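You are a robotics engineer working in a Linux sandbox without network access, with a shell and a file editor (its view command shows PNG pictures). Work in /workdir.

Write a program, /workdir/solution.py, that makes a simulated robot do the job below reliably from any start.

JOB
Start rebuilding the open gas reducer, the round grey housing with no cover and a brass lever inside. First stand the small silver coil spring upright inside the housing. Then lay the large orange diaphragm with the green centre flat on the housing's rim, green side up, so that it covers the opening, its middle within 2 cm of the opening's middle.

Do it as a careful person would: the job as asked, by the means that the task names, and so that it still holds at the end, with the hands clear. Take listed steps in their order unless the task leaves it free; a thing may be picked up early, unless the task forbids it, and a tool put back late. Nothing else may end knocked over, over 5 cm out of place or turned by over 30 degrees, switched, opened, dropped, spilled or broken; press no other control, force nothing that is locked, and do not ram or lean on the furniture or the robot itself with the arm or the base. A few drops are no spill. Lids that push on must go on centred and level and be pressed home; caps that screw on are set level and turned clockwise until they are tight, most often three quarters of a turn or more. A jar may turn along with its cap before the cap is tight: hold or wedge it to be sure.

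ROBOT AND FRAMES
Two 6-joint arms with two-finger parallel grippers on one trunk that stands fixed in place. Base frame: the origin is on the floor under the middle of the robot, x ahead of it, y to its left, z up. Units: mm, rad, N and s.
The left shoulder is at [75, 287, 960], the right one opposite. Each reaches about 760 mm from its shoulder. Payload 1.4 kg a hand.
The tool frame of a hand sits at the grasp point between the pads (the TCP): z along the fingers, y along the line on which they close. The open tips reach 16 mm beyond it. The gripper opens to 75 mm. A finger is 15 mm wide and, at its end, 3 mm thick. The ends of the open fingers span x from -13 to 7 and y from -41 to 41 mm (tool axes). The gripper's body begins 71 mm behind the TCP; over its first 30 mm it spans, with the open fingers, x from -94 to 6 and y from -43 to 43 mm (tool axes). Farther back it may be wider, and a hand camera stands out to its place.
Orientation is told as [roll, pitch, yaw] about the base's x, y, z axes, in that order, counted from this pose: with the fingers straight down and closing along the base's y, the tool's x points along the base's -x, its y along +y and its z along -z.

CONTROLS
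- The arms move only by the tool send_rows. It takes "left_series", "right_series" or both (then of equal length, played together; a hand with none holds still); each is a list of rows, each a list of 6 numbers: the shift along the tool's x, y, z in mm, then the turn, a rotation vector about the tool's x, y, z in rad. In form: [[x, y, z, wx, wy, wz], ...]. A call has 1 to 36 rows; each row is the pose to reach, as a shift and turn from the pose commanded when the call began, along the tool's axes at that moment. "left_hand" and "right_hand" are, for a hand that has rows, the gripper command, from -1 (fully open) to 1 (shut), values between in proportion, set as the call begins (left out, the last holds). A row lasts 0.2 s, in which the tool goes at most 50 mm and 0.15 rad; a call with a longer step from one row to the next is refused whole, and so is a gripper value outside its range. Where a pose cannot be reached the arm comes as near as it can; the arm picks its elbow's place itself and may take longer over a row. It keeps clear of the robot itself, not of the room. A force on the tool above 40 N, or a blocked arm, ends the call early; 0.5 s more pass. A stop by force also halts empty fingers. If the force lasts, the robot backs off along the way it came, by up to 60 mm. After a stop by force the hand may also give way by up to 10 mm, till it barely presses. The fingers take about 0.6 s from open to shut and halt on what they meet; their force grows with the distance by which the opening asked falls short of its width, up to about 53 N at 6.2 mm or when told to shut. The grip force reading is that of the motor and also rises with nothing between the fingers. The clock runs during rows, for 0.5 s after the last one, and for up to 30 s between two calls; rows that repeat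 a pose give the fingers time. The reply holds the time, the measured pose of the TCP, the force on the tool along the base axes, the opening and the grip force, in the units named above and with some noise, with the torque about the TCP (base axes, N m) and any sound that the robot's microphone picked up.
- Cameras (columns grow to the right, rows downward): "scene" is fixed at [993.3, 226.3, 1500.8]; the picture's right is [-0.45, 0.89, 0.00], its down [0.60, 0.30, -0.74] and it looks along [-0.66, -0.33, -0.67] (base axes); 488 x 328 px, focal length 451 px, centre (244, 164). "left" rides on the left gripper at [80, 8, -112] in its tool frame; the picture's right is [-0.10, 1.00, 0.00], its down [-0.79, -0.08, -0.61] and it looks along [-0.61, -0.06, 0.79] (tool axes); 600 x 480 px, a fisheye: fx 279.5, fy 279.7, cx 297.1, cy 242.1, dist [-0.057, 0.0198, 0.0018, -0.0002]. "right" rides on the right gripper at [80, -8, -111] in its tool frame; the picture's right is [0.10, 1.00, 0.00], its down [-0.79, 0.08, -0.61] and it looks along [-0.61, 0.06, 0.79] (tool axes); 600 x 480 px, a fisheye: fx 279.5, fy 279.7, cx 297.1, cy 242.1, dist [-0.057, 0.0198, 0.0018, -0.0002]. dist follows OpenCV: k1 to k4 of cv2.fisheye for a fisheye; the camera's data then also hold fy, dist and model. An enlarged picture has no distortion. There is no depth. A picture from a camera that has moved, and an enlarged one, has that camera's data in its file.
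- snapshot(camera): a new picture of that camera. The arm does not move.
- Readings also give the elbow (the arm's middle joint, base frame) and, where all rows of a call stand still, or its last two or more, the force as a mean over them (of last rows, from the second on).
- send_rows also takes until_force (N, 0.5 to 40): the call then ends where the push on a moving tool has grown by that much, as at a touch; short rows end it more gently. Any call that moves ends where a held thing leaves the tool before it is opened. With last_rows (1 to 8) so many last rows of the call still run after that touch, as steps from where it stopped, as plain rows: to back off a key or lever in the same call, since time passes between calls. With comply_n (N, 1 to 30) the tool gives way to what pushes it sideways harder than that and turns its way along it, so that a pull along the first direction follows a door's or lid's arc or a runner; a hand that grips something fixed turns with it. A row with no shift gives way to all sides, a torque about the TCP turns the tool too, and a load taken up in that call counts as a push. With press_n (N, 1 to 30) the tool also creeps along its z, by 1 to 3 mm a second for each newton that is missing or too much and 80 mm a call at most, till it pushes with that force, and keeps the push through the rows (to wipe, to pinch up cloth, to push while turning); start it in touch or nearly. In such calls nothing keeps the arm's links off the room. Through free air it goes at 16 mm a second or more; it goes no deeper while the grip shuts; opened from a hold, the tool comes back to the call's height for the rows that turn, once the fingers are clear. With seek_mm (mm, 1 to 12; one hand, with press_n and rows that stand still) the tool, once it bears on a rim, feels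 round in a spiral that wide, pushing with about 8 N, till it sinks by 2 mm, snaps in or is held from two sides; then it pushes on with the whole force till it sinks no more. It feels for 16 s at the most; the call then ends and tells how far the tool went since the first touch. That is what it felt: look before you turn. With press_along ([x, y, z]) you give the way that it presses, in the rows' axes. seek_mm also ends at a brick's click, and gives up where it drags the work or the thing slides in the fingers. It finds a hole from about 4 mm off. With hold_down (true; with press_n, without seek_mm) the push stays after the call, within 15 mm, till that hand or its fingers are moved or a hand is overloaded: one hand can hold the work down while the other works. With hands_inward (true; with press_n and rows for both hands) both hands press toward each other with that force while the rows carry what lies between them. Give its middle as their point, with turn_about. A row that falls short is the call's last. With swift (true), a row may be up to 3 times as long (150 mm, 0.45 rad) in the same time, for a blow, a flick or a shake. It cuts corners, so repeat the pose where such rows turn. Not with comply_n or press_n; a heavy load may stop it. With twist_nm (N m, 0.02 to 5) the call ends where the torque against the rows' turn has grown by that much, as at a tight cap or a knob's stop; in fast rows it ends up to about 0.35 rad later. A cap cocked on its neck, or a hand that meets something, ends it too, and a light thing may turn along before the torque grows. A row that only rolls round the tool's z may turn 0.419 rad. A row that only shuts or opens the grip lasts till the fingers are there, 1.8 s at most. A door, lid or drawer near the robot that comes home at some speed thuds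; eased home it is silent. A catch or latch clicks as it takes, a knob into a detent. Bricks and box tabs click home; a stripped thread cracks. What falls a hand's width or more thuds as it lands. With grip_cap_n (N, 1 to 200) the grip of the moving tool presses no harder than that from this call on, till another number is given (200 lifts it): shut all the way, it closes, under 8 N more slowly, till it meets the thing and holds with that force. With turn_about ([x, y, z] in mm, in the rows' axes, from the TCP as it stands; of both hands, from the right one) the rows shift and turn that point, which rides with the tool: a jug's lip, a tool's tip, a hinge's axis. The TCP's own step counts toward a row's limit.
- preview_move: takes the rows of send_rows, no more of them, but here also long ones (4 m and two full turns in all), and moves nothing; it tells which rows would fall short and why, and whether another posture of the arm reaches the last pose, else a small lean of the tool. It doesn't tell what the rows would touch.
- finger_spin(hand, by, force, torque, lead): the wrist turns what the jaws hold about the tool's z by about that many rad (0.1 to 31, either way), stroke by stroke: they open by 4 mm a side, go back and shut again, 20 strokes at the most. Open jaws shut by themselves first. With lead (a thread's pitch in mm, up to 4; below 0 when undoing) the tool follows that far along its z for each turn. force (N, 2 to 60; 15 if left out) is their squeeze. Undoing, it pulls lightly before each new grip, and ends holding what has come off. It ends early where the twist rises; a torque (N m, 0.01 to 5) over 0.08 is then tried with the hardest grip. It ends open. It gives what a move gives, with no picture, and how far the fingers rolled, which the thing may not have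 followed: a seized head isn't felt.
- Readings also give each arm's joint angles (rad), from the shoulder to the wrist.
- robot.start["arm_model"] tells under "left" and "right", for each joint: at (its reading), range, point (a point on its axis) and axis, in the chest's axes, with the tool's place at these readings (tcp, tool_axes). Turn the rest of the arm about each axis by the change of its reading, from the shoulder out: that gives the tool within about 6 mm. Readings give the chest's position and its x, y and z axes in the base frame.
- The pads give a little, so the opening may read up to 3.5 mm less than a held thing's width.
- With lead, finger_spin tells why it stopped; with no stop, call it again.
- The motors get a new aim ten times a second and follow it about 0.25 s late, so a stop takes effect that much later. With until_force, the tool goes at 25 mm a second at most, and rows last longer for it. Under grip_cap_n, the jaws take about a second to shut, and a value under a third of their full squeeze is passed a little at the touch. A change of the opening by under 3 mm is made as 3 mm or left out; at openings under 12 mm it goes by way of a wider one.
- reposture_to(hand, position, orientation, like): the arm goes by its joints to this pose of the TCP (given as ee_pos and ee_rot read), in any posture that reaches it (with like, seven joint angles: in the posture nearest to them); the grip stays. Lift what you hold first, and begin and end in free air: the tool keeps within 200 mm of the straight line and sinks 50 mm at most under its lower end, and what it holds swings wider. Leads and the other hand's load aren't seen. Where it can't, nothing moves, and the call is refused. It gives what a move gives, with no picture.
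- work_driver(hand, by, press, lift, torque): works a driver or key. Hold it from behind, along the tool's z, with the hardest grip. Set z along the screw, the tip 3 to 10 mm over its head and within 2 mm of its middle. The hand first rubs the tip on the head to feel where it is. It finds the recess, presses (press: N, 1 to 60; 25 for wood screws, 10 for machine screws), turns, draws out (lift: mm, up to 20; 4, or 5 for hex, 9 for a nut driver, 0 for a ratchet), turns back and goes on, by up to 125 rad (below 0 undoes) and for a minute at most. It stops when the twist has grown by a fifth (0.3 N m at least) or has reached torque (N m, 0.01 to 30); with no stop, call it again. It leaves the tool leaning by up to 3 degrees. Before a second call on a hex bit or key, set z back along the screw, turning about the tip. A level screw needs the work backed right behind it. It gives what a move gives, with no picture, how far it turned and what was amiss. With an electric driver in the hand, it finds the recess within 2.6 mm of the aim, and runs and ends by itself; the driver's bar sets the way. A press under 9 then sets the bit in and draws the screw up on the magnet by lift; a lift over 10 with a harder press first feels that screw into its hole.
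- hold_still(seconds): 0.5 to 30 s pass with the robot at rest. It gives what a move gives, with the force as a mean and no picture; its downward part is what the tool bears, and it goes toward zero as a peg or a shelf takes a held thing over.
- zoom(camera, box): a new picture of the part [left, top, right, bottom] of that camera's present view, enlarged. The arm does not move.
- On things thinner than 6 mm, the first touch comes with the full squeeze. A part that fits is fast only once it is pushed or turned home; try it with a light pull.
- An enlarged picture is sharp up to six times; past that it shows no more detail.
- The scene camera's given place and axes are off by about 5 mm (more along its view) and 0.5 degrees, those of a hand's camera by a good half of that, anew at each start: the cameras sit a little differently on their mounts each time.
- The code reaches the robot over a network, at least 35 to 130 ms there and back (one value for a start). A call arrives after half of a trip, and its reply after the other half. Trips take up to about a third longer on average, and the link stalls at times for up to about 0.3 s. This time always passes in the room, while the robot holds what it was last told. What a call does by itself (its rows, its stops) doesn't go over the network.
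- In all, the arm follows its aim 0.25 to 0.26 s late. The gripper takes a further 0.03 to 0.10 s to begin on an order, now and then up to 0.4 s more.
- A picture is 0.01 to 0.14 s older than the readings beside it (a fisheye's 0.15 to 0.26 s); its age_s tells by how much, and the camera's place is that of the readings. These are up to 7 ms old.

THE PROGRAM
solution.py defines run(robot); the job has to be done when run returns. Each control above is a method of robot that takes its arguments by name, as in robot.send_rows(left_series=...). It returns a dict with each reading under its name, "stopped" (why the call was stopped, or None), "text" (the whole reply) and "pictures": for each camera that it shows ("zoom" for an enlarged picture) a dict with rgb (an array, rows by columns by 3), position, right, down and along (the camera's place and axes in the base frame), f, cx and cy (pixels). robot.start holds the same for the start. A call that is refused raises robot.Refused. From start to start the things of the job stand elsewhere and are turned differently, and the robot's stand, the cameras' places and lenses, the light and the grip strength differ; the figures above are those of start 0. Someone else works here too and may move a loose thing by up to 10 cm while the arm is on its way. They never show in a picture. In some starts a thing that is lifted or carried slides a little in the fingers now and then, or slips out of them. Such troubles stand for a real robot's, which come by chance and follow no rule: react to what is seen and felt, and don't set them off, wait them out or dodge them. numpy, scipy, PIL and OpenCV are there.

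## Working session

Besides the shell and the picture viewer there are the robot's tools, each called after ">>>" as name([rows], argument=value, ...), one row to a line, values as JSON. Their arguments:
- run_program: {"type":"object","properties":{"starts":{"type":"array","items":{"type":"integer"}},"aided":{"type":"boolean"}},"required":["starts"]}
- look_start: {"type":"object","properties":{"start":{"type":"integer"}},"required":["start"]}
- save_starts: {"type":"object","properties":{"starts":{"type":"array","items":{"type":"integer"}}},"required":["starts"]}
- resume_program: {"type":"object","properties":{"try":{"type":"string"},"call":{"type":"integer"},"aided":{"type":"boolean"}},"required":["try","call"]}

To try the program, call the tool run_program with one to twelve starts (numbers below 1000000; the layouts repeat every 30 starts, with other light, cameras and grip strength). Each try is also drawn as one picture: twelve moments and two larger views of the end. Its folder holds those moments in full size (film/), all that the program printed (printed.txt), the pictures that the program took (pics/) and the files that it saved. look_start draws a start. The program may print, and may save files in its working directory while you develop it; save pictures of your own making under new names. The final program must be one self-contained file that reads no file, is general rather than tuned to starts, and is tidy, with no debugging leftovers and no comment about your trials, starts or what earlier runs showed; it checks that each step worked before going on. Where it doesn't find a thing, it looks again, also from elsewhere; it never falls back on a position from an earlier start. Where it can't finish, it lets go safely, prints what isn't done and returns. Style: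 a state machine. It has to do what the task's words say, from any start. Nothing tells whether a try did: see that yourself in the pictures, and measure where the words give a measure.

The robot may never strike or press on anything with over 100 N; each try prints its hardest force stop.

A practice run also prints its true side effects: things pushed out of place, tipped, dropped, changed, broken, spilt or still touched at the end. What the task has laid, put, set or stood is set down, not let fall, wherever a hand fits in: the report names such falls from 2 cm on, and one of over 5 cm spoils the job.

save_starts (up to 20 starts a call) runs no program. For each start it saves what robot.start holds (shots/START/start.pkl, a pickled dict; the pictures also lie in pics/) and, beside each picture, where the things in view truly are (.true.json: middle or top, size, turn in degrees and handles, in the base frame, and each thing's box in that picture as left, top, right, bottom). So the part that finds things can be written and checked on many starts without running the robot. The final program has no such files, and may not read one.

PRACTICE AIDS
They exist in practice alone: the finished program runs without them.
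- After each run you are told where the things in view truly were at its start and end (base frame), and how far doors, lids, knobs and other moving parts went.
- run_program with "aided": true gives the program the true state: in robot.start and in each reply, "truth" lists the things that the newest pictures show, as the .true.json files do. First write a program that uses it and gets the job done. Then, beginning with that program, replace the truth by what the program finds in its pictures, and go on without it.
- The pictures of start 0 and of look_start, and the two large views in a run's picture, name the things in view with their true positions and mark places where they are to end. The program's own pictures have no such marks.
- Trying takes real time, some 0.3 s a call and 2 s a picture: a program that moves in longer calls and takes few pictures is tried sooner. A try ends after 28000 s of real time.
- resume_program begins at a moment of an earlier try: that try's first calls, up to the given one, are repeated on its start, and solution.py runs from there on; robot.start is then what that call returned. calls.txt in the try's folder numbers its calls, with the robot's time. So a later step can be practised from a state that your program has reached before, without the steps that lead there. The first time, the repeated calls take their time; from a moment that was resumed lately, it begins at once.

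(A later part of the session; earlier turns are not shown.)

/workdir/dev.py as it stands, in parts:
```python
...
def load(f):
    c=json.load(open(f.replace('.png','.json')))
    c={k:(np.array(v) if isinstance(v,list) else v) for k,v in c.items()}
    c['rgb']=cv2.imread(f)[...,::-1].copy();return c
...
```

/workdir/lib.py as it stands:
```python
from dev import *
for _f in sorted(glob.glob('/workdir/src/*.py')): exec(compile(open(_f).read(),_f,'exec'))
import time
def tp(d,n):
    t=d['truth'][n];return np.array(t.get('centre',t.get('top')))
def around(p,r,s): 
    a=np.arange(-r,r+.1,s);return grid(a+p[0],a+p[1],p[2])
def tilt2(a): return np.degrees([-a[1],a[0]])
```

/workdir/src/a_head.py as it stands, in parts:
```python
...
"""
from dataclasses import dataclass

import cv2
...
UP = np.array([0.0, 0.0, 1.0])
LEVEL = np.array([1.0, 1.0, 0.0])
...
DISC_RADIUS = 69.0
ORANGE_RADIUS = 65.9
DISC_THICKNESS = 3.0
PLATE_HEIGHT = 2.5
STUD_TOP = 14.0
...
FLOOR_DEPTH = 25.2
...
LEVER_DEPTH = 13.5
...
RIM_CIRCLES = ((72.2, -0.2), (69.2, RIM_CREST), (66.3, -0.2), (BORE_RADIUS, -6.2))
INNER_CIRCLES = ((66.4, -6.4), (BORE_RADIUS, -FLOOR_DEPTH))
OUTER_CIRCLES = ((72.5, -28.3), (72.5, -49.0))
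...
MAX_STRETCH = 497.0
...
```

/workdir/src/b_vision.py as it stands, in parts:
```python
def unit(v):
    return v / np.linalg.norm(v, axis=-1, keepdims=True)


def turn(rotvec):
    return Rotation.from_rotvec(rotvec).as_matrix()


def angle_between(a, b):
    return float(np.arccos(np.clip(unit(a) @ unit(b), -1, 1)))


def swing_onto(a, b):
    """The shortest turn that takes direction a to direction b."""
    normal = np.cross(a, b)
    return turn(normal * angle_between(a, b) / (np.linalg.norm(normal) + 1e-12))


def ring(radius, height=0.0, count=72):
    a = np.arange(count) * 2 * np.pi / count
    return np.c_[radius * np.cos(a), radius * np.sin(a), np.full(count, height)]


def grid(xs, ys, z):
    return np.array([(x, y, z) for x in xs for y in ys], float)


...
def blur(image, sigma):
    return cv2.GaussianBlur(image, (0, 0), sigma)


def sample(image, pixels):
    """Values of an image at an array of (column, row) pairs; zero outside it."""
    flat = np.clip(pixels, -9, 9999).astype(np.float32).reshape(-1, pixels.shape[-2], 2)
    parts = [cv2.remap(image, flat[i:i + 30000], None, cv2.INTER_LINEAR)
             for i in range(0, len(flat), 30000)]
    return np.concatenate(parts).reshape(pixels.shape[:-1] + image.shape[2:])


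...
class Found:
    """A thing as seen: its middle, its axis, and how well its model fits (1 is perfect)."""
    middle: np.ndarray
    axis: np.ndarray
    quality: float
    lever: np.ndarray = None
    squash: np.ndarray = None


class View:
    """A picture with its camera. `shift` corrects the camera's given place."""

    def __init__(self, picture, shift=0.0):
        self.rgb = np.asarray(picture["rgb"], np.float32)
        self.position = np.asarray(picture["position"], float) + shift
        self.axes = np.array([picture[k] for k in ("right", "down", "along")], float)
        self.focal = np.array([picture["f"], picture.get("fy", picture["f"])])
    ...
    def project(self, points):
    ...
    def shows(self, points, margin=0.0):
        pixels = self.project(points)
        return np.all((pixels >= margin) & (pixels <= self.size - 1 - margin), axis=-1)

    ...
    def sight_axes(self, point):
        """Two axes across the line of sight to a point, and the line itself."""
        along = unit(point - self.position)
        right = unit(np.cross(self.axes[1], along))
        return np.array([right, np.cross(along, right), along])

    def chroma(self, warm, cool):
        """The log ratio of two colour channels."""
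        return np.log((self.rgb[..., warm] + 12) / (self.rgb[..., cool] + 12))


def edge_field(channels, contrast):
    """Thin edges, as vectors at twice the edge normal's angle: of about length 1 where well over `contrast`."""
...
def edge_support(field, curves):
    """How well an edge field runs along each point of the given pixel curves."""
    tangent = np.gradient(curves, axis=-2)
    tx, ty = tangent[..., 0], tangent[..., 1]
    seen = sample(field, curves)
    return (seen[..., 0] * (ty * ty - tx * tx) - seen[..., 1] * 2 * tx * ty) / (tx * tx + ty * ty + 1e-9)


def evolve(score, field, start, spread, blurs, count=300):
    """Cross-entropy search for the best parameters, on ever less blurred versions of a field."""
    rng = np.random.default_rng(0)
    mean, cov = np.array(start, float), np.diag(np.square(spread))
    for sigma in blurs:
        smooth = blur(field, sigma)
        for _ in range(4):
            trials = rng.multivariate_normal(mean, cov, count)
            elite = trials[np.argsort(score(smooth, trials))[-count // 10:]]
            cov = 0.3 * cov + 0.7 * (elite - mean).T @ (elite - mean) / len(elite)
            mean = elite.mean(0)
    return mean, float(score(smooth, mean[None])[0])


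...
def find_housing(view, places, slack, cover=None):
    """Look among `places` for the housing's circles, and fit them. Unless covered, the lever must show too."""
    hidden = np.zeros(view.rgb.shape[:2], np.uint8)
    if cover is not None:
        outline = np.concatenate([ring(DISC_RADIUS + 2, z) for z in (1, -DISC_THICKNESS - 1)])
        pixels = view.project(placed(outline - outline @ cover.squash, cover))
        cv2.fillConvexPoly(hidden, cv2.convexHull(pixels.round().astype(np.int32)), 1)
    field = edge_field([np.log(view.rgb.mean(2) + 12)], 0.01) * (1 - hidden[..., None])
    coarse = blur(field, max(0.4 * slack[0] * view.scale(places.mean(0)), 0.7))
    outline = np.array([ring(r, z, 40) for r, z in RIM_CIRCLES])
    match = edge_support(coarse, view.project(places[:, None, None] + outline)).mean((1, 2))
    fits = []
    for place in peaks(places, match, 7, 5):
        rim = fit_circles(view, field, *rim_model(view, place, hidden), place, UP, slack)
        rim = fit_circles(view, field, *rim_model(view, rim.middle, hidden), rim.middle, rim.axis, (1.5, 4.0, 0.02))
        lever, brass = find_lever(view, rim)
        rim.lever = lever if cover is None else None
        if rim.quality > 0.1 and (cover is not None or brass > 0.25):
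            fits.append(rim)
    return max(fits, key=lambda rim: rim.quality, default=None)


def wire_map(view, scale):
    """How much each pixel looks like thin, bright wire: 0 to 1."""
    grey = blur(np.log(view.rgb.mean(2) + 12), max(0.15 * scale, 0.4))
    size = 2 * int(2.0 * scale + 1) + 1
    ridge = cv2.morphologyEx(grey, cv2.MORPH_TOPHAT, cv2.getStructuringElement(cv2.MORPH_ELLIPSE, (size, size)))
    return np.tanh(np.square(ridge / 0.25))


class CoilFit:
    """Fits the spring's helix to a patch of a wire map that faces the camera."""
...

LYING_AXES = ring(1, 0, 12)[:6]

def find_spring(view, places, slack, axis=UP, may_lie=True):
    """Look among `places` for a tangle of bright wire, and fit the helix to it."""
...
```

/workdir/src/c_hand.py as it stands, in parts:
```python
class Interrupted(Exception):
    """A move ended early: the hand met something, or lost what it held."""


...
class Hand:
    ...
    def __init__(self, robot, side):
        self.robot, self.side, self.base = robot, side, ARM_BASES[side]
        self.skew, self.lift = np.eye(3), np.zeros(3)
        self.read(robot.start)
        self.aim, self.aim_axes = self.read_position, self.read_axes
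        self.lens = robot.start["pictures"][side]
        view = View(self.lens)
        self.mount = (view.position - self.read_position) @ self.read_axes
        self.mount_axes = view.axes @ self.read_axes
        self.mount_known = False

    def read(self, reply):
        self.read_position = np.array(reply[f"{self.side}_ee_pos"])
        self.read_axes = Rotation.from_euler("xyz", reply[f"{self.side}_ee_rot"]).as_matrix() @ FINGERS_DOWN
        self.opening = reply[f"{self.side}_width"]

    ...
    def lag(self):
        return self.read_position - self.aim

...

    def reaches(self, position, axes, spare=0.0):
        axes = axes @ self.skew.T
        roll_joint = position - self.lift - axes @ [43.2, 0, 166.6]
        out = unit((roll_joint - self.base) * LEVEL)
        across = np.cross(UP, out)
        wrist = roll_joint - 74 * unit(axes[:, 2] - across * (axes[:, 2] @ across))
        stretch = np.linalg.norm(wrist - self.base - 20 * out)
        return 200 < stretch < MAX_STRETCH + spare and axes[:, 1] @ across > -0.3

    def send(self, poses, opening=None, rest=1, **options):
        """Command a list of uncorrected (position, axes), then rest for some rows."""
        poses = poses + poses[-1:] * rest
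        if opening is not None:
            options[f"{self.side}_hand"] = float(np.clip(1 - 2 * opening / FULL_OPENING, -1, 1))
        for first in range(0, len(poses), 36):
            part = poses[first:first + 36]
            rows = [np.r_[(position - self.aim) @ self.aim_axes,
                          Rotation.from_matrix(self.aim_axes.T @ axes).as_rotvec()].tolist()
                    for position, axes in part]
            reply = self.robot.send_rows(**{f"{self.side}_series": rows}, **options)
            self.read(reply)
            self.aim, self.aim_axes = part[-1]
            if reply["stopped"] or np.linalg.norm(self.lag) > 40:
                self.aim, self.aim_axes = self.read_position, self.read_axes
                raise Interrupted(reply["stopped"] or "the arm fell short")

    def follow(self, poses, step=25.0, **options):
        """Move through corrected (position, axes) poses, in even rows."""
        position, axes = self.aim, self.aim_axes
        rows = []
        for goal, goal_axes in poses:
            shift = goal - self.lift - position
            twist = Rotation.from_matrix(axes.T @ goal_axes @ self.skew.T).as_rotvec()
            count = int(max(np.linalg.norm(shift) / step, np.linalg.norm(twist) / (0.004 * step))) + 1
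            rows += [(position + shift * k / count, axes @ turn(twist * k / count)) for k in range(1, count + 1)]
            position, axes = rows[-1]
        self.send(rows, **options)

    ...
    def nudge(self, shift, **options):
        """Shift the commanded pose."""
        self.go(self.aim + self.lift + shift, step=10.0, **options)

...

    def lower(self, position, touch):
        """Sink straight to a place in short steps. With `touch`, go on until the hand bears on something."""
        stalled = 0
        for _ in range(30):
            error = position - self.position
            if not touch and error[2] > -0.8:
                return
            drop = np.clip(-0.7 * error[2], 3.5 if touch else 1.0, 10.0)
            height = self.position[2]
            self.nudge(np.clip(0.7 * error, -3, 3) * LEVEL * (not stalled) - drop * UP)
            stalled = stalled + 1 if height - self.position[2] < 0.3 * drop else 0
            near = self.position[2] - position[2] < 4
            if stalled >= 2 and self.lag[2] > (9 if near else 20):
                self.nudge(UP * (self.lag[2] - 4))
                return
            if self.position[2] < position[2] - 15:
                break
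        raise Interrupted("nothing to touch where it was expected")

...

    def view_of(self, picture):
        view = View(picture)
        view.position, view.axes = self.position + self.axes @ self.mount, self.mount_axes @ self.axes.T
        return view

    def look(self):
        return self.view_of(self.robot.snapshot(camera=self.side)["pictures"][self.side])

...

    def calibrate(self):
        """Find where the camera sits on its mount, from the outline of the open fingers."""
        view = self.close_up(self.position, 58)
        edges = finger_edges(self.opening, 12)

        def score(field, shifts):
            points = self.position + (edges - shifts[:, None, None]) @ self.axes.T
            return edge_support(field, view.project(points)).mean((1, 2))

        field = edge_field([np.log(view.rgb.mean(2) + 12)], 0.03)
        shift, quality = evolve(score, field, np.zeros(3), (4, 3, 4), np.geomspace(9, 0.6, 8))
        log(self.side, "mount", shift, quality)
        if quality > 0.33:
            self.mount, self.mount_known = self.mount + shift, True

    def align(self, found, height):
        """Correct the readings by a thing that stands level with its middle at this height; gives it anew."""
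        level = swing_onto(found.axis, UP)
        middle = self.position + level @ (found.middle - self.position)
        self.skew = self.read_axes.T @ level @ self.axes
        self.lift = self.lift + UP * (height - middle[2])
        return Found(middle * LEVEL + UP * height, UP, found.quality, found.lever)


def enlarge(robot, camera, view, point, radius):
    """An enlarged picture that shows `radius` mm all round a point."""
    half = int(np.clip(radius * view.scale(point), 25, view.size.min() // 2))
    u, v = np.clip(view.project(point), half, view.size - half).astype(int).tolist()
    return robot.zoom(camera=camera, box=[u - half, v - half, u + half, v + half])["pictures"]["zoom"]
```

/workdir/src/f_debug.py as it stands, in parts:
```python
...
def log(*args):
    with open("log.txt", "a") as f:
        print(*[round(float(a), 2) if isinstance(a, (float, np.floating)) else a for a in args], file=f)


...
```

```bash
cd /workdir; cp -r src src_v1; python3 - <<'E'
p='src/a_head.py'; s=open(p).read()
s=s.replace("from dataclasses import dataclass\n","from contextlib import suppress\nfrom dataclasses import dataclass, replace\n")
s=s.replace("ORANGE_RADIUS = 65.9\n","DISC_CIRCLES = ((65.9, 0.0), (70.0, -2.0), (43.8, 2.5))\n").replace("PLATE_HEIGHT = 2.5","PLATE_HEIGHT = 4.5")
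open(p,'w').write(s)

p='src/b_vision.py'; s=open(p).read()
s=s.replace('''    """A thing as seen: its middle, its axis, and how well its model fits (1 is perfect)."""
    middle: np.ndarray
    axis: np.ndarray
    quality: float
    lever: np.ndarray = None
    squash: np.ndarray = None
''','''    """A thing as seen: its middle, its axis, and how well its model fits (1 is perfect)."""
    middle: np.ndarray
    axis: np.ndarray
    quality: float = 0.0
    lever: np.ndarray = None
    squash: np.ndarray = None

    @property
    def tilt(self):
        return angle_between(self.axis, UP)

    def place(self, shape):
        """A shape's points at this place and tilt."""
        return self.middle + shape @ swing_onto(UP, self.axis).T
''')
s=s.replace('''    def chroma(self''','''    def slide(self, found, height):
        """A found thing, moved along the line of sight to a known height."""
        along = found.middle - self.position
        return replace(found, middle=found.middle + along * (height - found.middle[2]) / along[2])

    def chroma(self''')
old=s[s.index('def evolve'):s.index('def wire_map')]
s=s.replace(old,'''def evolve(score, field, start, spread, blurs, count=200):
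    """Cross-entropy search for the best parameters, on ever less blurred versions of a field."""
    rng = np.random.default_rng(0)
    mean, cov = np.array(start, float), np.diag(np.square(spread))
    for sigma in blurs:
        smooth = blur(field, sigma)
        for _ in range(3):
            trials = rng.multivariate_normal(mean, cov, count)
            elite = trials[np.argsort(score(smooth, trials))[-count // 10:]]
            cov = 0.3 * cov + 0.7 * (elite - mean).T @ (elite - mean) / len(elite)
            mean = elite.mean(0)
    return mean, float(score(smooth, mean[None])[0])


def fit_circles(view, field, model, starts, slack, pinch=np.zeros(3)):
    """Fit coaxial circles to an edge field from each start; gives the fits, the best first.

    `model` gives the circles and their points' weights for a place. `slack` is the doubt across the
    line of sight, along it, and in tilt. A grip may squash the circles along `pinch`.
    """
    def fit(start, slack, squash, squash_slack):
        circles, weights = model(start.middle)
        sight, base = view.sight_axes(start.middle), swing_onto(UP, start.axis)
        spread = np.array([*slack, squash_slack])[[0, 0, 1, 2, 2, 3]]

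        def poses(p):
            return start.middle + p[:, :3] @ sight, turn(np.c_[p[:, 3:5], np.zeros(len(p))]) @ base

        def score(smooth, p):
            middles, turns = poses(p)
            points = circles.reshape(-1, 3) @ turns.transpose(0, 2, 1)
            points = middles[:, None] + points - (p[:, 5:] * (points @ pinch))[..., None] * pinch
            support = edge_support(smooth, view.project(points).reshape(len(p), len(circles), -1, 2))
            return (support * weights).sum((1, 2)) - 0.002 * np.square(p[:, 2:5] / spread[2:5]).sum(1)

        blurs = np.geomspace(max(0.6 * slack[0] * view.scale(start.middle), 0.8), 0.6, 6)
        best, quality = evolve(score, field, [0, 0, 0, 0, 0, squash], spread, blurs)
        middles, turns = poses(best[None])
        return Found(middles[0], turns[0][:, 2], quality, squash=best[5] * pinch)

    rough = [fit(start, slack, squash, 0.06) for start in starts for squash in ((0.1, 0.28) if pinch.any() else (0,))]
    rough.sort(key=lambda found: -found.quality)
    fine = [fit(found, (1.5, 4.0, 0.03), found.squash @ pinch, 0.02) for found in rough[:2]]
    return sorted(fine, key=lambda found: -found.quality)


def peaks(points, scores, apart, count):
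    """The best-scoring points that lie well apart."""
    chosen = []
    scores = scores.copy()
    while len(chosen) < count and len(scores) and scores.max() > 0:
        chosen.append(points[np.argmax(scores)])
        scores[np.linalg.norm(points - chosen[-1], axis=1) < apart] = 0
    return chosen


def find_diaphragm(view, places, slack, axes_at=lambda place: [UP], pinch=np.zeros(3)):
    """Look among `places` for an orange ring round a green centre, and fit its circles."""
    warmth = view.chroma(0, 1)
    green = np.concatenate([ring(15, 2, 12), ring(28, 2, 24)])
    orange = ring(55, 0, 36)

    def colour(points):
        return sample(warmth, view.project(points))

    match = colour(places[:, None] + orange).mean(1) - colour(places[:, None] + green).mean(1)
    starts = [Found(place, axis) for place in peaks(places, match - 0.15, 60, 2) for axis in axes_at(place)]
    field = edge_field([np.log(view.rgb[..., k] + 12) for k in range(3)], 0.03)
    circles = np.array([ring(r, z) for r, z in DISC_CIRCLES])
    for found in fit_circles(view, field, lambda middle: (circles, 3 / circles.size), starts, slack, pinch):
        if found.quality > 0.25 and np.median(colour(found.place(orange))) - np.median(colour(found.place(green))) > 0.3:
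            return found
    return None


def hidden_by(view, diaphragm):
    """A mask of the pixels that the diaphragm takes up."""
    mask = np.zeros(view.rgb.shape[:2], np.uint8)
    if diaphragm is not None:
        outline = np.concatenate([ring(DISC_RADIUS + 2, z) for z in (1, -DISC_THICKNESS - 1)])
        if diaphragm.squash is not None and diaphragm.squash.any():
            outline -= np.outer(outline @ unit(diaphragm.squash), diaphragm.squash)
        pixels = np.clip(view.project(diaphragm.place(outline)), -5000, 5000)
        cv2.fillConvexPoly(mask, cv2.convexHull(pixels.round().astype(np.int32)), 1)
    return mask


def rim_model(view, middle, hidden):
    """The housing's circles, with weight on the points that are in sight."""
    circles = np.array([ring(r, z, 56) for r, z in RIM_CIRCLES + INNER_CIRCLES + OUTER_CIRCLES])
    to_eye = view.position - middle - circles
    visible = view.shows(middle + circles, 2) & (sample(hidden, view.project(middle + circles)) == 0)
    visible[-len(OUTER_CIRCLES):] &= (circles * to_eye * LEVEL).sum(-1)[-len(OUTER_CIRCLES):] > 0
    outside = np.linalg.norm(circles[..., :2], axis=-1) > DISC_RADIUS + 1
    for radius, height in RIM_CIRCLES:
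        rise = height - circles[..., 2:]
        crossing = np.linalg.norm((circles + to_eye * rise / to_eye[..., 2:])[..., :2], axis=-1)
        visible &= (rise[..., 0] <= 0.5) | (outside == (crossing > radius))
    return circles, visible / (visible.sum() + 30.0)


def find_lever(view, rim):
    """The direction from the housing's middle to its brass lever, or None where no brass stands out."""
    brass = view.chroma(0, 2) + view.chroma(1, 2)
    bar = grid(np.arange(-10, 37, 3), (-4, 0, 4), -LEVER_DEPTH)
    headings = np.arange(0, 2 * np.pi, 0.05)
    bars = bar @ turn(np.outer(headings, UP)).transpose(0, 2, 1)
    match = sample(brass, view.project(rim.place(bars))).mean(1)
    floor = np.median(sample(brass, view.project(rim.place(ring(30, -FLOOR_DEPTH)))))
    heading = headings[np.argmax(ndimage.uniform_filter1d(match, 5, mode="wrap"))]
    return np.array([np.cos(heading), np.sin(heading), 0.0]) if match.max() - floor > 0.25 else None


def find_housing(view, places, slack, diaphragm, tries=4):
    """Look among `places` for the housing's circles. The lever must show too, unless the diaphragm hides it."""
    hidden = hidden_by(view, diaphragm)
    field = edge_field([np.log(view.rgb.mean(2) + 12)], 0.01) * (1 - hidden[..., None])
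    coarse = blur(field, max(0.4 * slack[0] * view.scale(places.mean(0)), 0.7))
    outline = rim_model(view, places.mean(0), 0 * hidden)
    outline, weights = outline[0][:, ::2], outline[1][:, ::2]
    match = (edge_support(coarse, view.project(places[:, None, None] + outline)) * weights).sum((1, 2))
    starts = [Found(place, UP) for place in peaks(places, match, 7, tries)]
    for rim in fit_circles(view, field, lambda middle: rim_model(view, middle, hidden), starts, slack):
        covered = sample(hidden, view.project(rim.place(ring(30, -LEVER_DEPTH)))).any()
        rim.lever = None if covered else find_lever(view, rim)
        if rim.quality > (0.15 if covered else 0.22) and (covered or rim.lever is not None):
            return rim
    return None


''')
old=s[s.index('LYING_AXES ='):]
s=s.replace(old,'''def find_spring(view, places, slack):
    """Look among `places` for a tangle of bright wire, and fit the helix to it, standing or else lying."""
    places = places[view.shows(places, 2)]
    if not len(places):
        return None
    scale = view.scale(places.mean(0))
    wires = wire_map(view, scale)
    tangle = sample(blur(wires, 5 * scale) - blur(wires, 12 * scale), view.project(places[:, None]))[:, 0]
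    fits = [CoilFit(view, wires, place, slack) for place in peaks(places, tangle - 0.04, 15, 5)]
    best, to_beat = None, 0.55
    for axes, head_start in (([UP], 0.04), (ring(1, 0, 12)[:6], 0.0)):
        for fit in fits:
            found = fit.best(axes)
            if found.quality > to_beat:
                best, to_beat = found, found.quality + head_start
            if to_beat > 0.93:
                return best
    return best
''')
open(p,'w').write(s)

p='src/c_hand.py'; s=open(p).read()
s=s.replace('''    """A move ended early: the hand met something, or lost what it held."""''','''    """A step did not work: the hand met something, lost what it held, or saw something amiss."""''')
s=s.replace('''        self.mount_known = False
''','''        self.mount_known = False
        self.max_stretch = MAX_STRETCH
''')
s=s.replace("def reaches(self, position, axes, spare=0.0):","def reaches(self, position, axes):").replace("< MAX_STRETCH + spare and","< self.max_stretch and")
old=s[s.index("            reply = self.robot.send_rows"):s.index("    def follow")]
s=s.replace(old,'''            try:
                reply = self.robot.send_rows(**{f"{self.side}_series": rows}, **options)
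            except self.robot.Refused as refusal:
                raise Interrupted(f"a move was refused: {refusal}") from refusal
            self.read(reply)
            self.aim, self.aim_axes = part[-1]
            if reply["stopped"]:
                self.aim, self.aim_axes = self.read_position, self.read_axes
                raise Interrupted(reply["stopped"])
            if np.linalg.norm(self.lag) > 45:
                self.aim, self.aim_axes = self.read_position, self.read_axes
                self.max_stretch -= 8
                raise Interrupted("the arm fell short")

''')
old=s[s.index("    def lower"):s.index("    def view_of")]
s=s.replace(old,'''    def lower(self, position, touch, up=UP):
        """Sink straight to a place in short steps. With `touch`, go on until the hand bears on something."""
        stalled = 0
        for _ in range(40):
            error = position - self.position
            left = -error @ up
            if not touch and left < 0.8:
                return
            drop = np.clip(0.7 * left, 3.0 if touch else 1.0, 10.0)
            before = self.position
            self.nudge(np.clip(0.7 * (error + left * up), -3, 3) * (not stalled) - drop * up)
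            stalled = stalled + 1 if (before - self.position) @ up < 0.3 * drop else 0
            if stalled >= 2 and self.lag @ up > (9 if left < 5 else 18):
                return
            if left < -15:
                break
        raise Interrupted("nothing to touch where it was expected")

    def ease(self):
        """Take the pressure off what the hand bears on."""
        self.nudge(UP * max(self.lag[2] - 4, 0))

    def grip(self, opening, force=200):
        self.send([(self.aim, self.aim_axes)], opening, rest=5, grip_cap_n=force)

''')
old=s[s.index("    def look(self)"):s.index("    def calibrate")]
s=s.replace(old,'''    def snapshot(self):
        return self.robot.snapshot(camera=self.side)["pictures"][self.side]

    def close_up(self, point, radius):
        return self.view_of(enlarge(self.robot, self.side, self.view_of(self.lens), point, radius))

''')
s=s.replace("+ 12)], 0.03)\n        shift, quality = evolve(score, field, np.zeros(3), (4, 3, 4), np.geomspace(9, 0.6, 8))","+ 12)], 0.01)\n        shift, quality = evolve(score, field, np.zeros(3), (4, 3, 4), np.geomspace(9, 0.6, 10), 400)")
old=s[s.index("    def align"):s.index("def enlarge")]
s=s.replace(old,'''    def align(self, found, height, level=True):
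        """Correct the readings by a thing whose middle is at this height, and that may stand level; gives it anew."""
        righting = swing_onto(found.axis, UP) if level else np.eye(3)
        middle = self.position + righting @ (found.middle - self.position)
        self.skew = self.read_axes.T @ righting @ self.axes
        self.lift = self.lift + UP * (height - middle[2])
        return replace(found, middle=middle * LEVEL + UP * height, axis=righting @ found.axis)


''')
open(p,'w').write(s)
E
cat > t8.py <<'E'
from lib import *
# finger calibration with the new edge field
for f in sorted(glob.glob('runs/010_*/pics/00[4-9]_zoom.png')+glob.glob('runs/010_*/pics/01[0-2]_zoom.png')):
    c=load(f)
    if c['position'][2]>1400 or abs(c['position'][1])<250: continue
    side='left' if c['position'][1]>0 else 'right'
    L=open(f.split('pics')[0]+'log.txt').read().split('\n')
    i=[k for k,l in enumerate(L) if l.startswith(side+' mount')][0]
    print(f[9:],L[i],L[i-1][:60])
E
python3 t8.py | head -20
```

```text
start0/pics/004_zoom.png left mount [-3.29 -1.38  2.64] 0.5    .2 t5.2 l 8 [297.0, 330.8, 1009.5] w 75.0 f [-2.7, 0.0, -
start0/pics/006_zoom.png right mount [ 1.53 -0.6  -1.9 ] 0.59    .4 t7.3 r 6 [301.2, -331.1, 1010.4] w 75.0 f [2.7, -0.3, 
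start1/pics/006_zoom.png right mount [-3.91 -1.46 -0.72] 0.61    .4 t6.5 r 5 [300.2, -330.1, 1009.6] w 75.0 f [2.0, -0.6, 
start13/pics/006_zoom.png left mount [0.62 0.04 1.6 ] 0.45    .4 t9.2 l 7 [297.6, 332.7, 1008.8] w 75.0 f [-2.0, -0.5, 
start13/pics/009_zoom.png right mount [-1.45 -1.29 -0.29] 0.66    .6 t11.6 r 7 [299.0, -333.0, 1010.3] w 75.0 f [1.6, -0.2,
start2/pics/008_zoom.png left mount [-0.54  2.87  0.91] 0.41    .6 t9.8 l 7 [298.1, 328.9, 1011.8] w 74.9 f [-2.8, -0.9, 
start2/pics/011_zoom.png right mount [ 3.64  1.61 -3.08] 0.64    .8 t11.5 r 4 [300.9, -331.3, 1007.1] w 74.9 f [2.9, -1.2,
start3/pics/006_zoom.png right mount [ 4.43 -3.16  1.23] 0.6    .4 t6.1 r 4 [301.3, -331.4, 1007.3] w 75.0 f [2.7, -1.1, 
start4/pics/006_zoom.png right mount [-3.18 -0.71  1.82] 0.58    .4 t7.0 r 6 [300.3, -329.8, 1009.2] w 75.0 f [1.5, 0.3, 0
```

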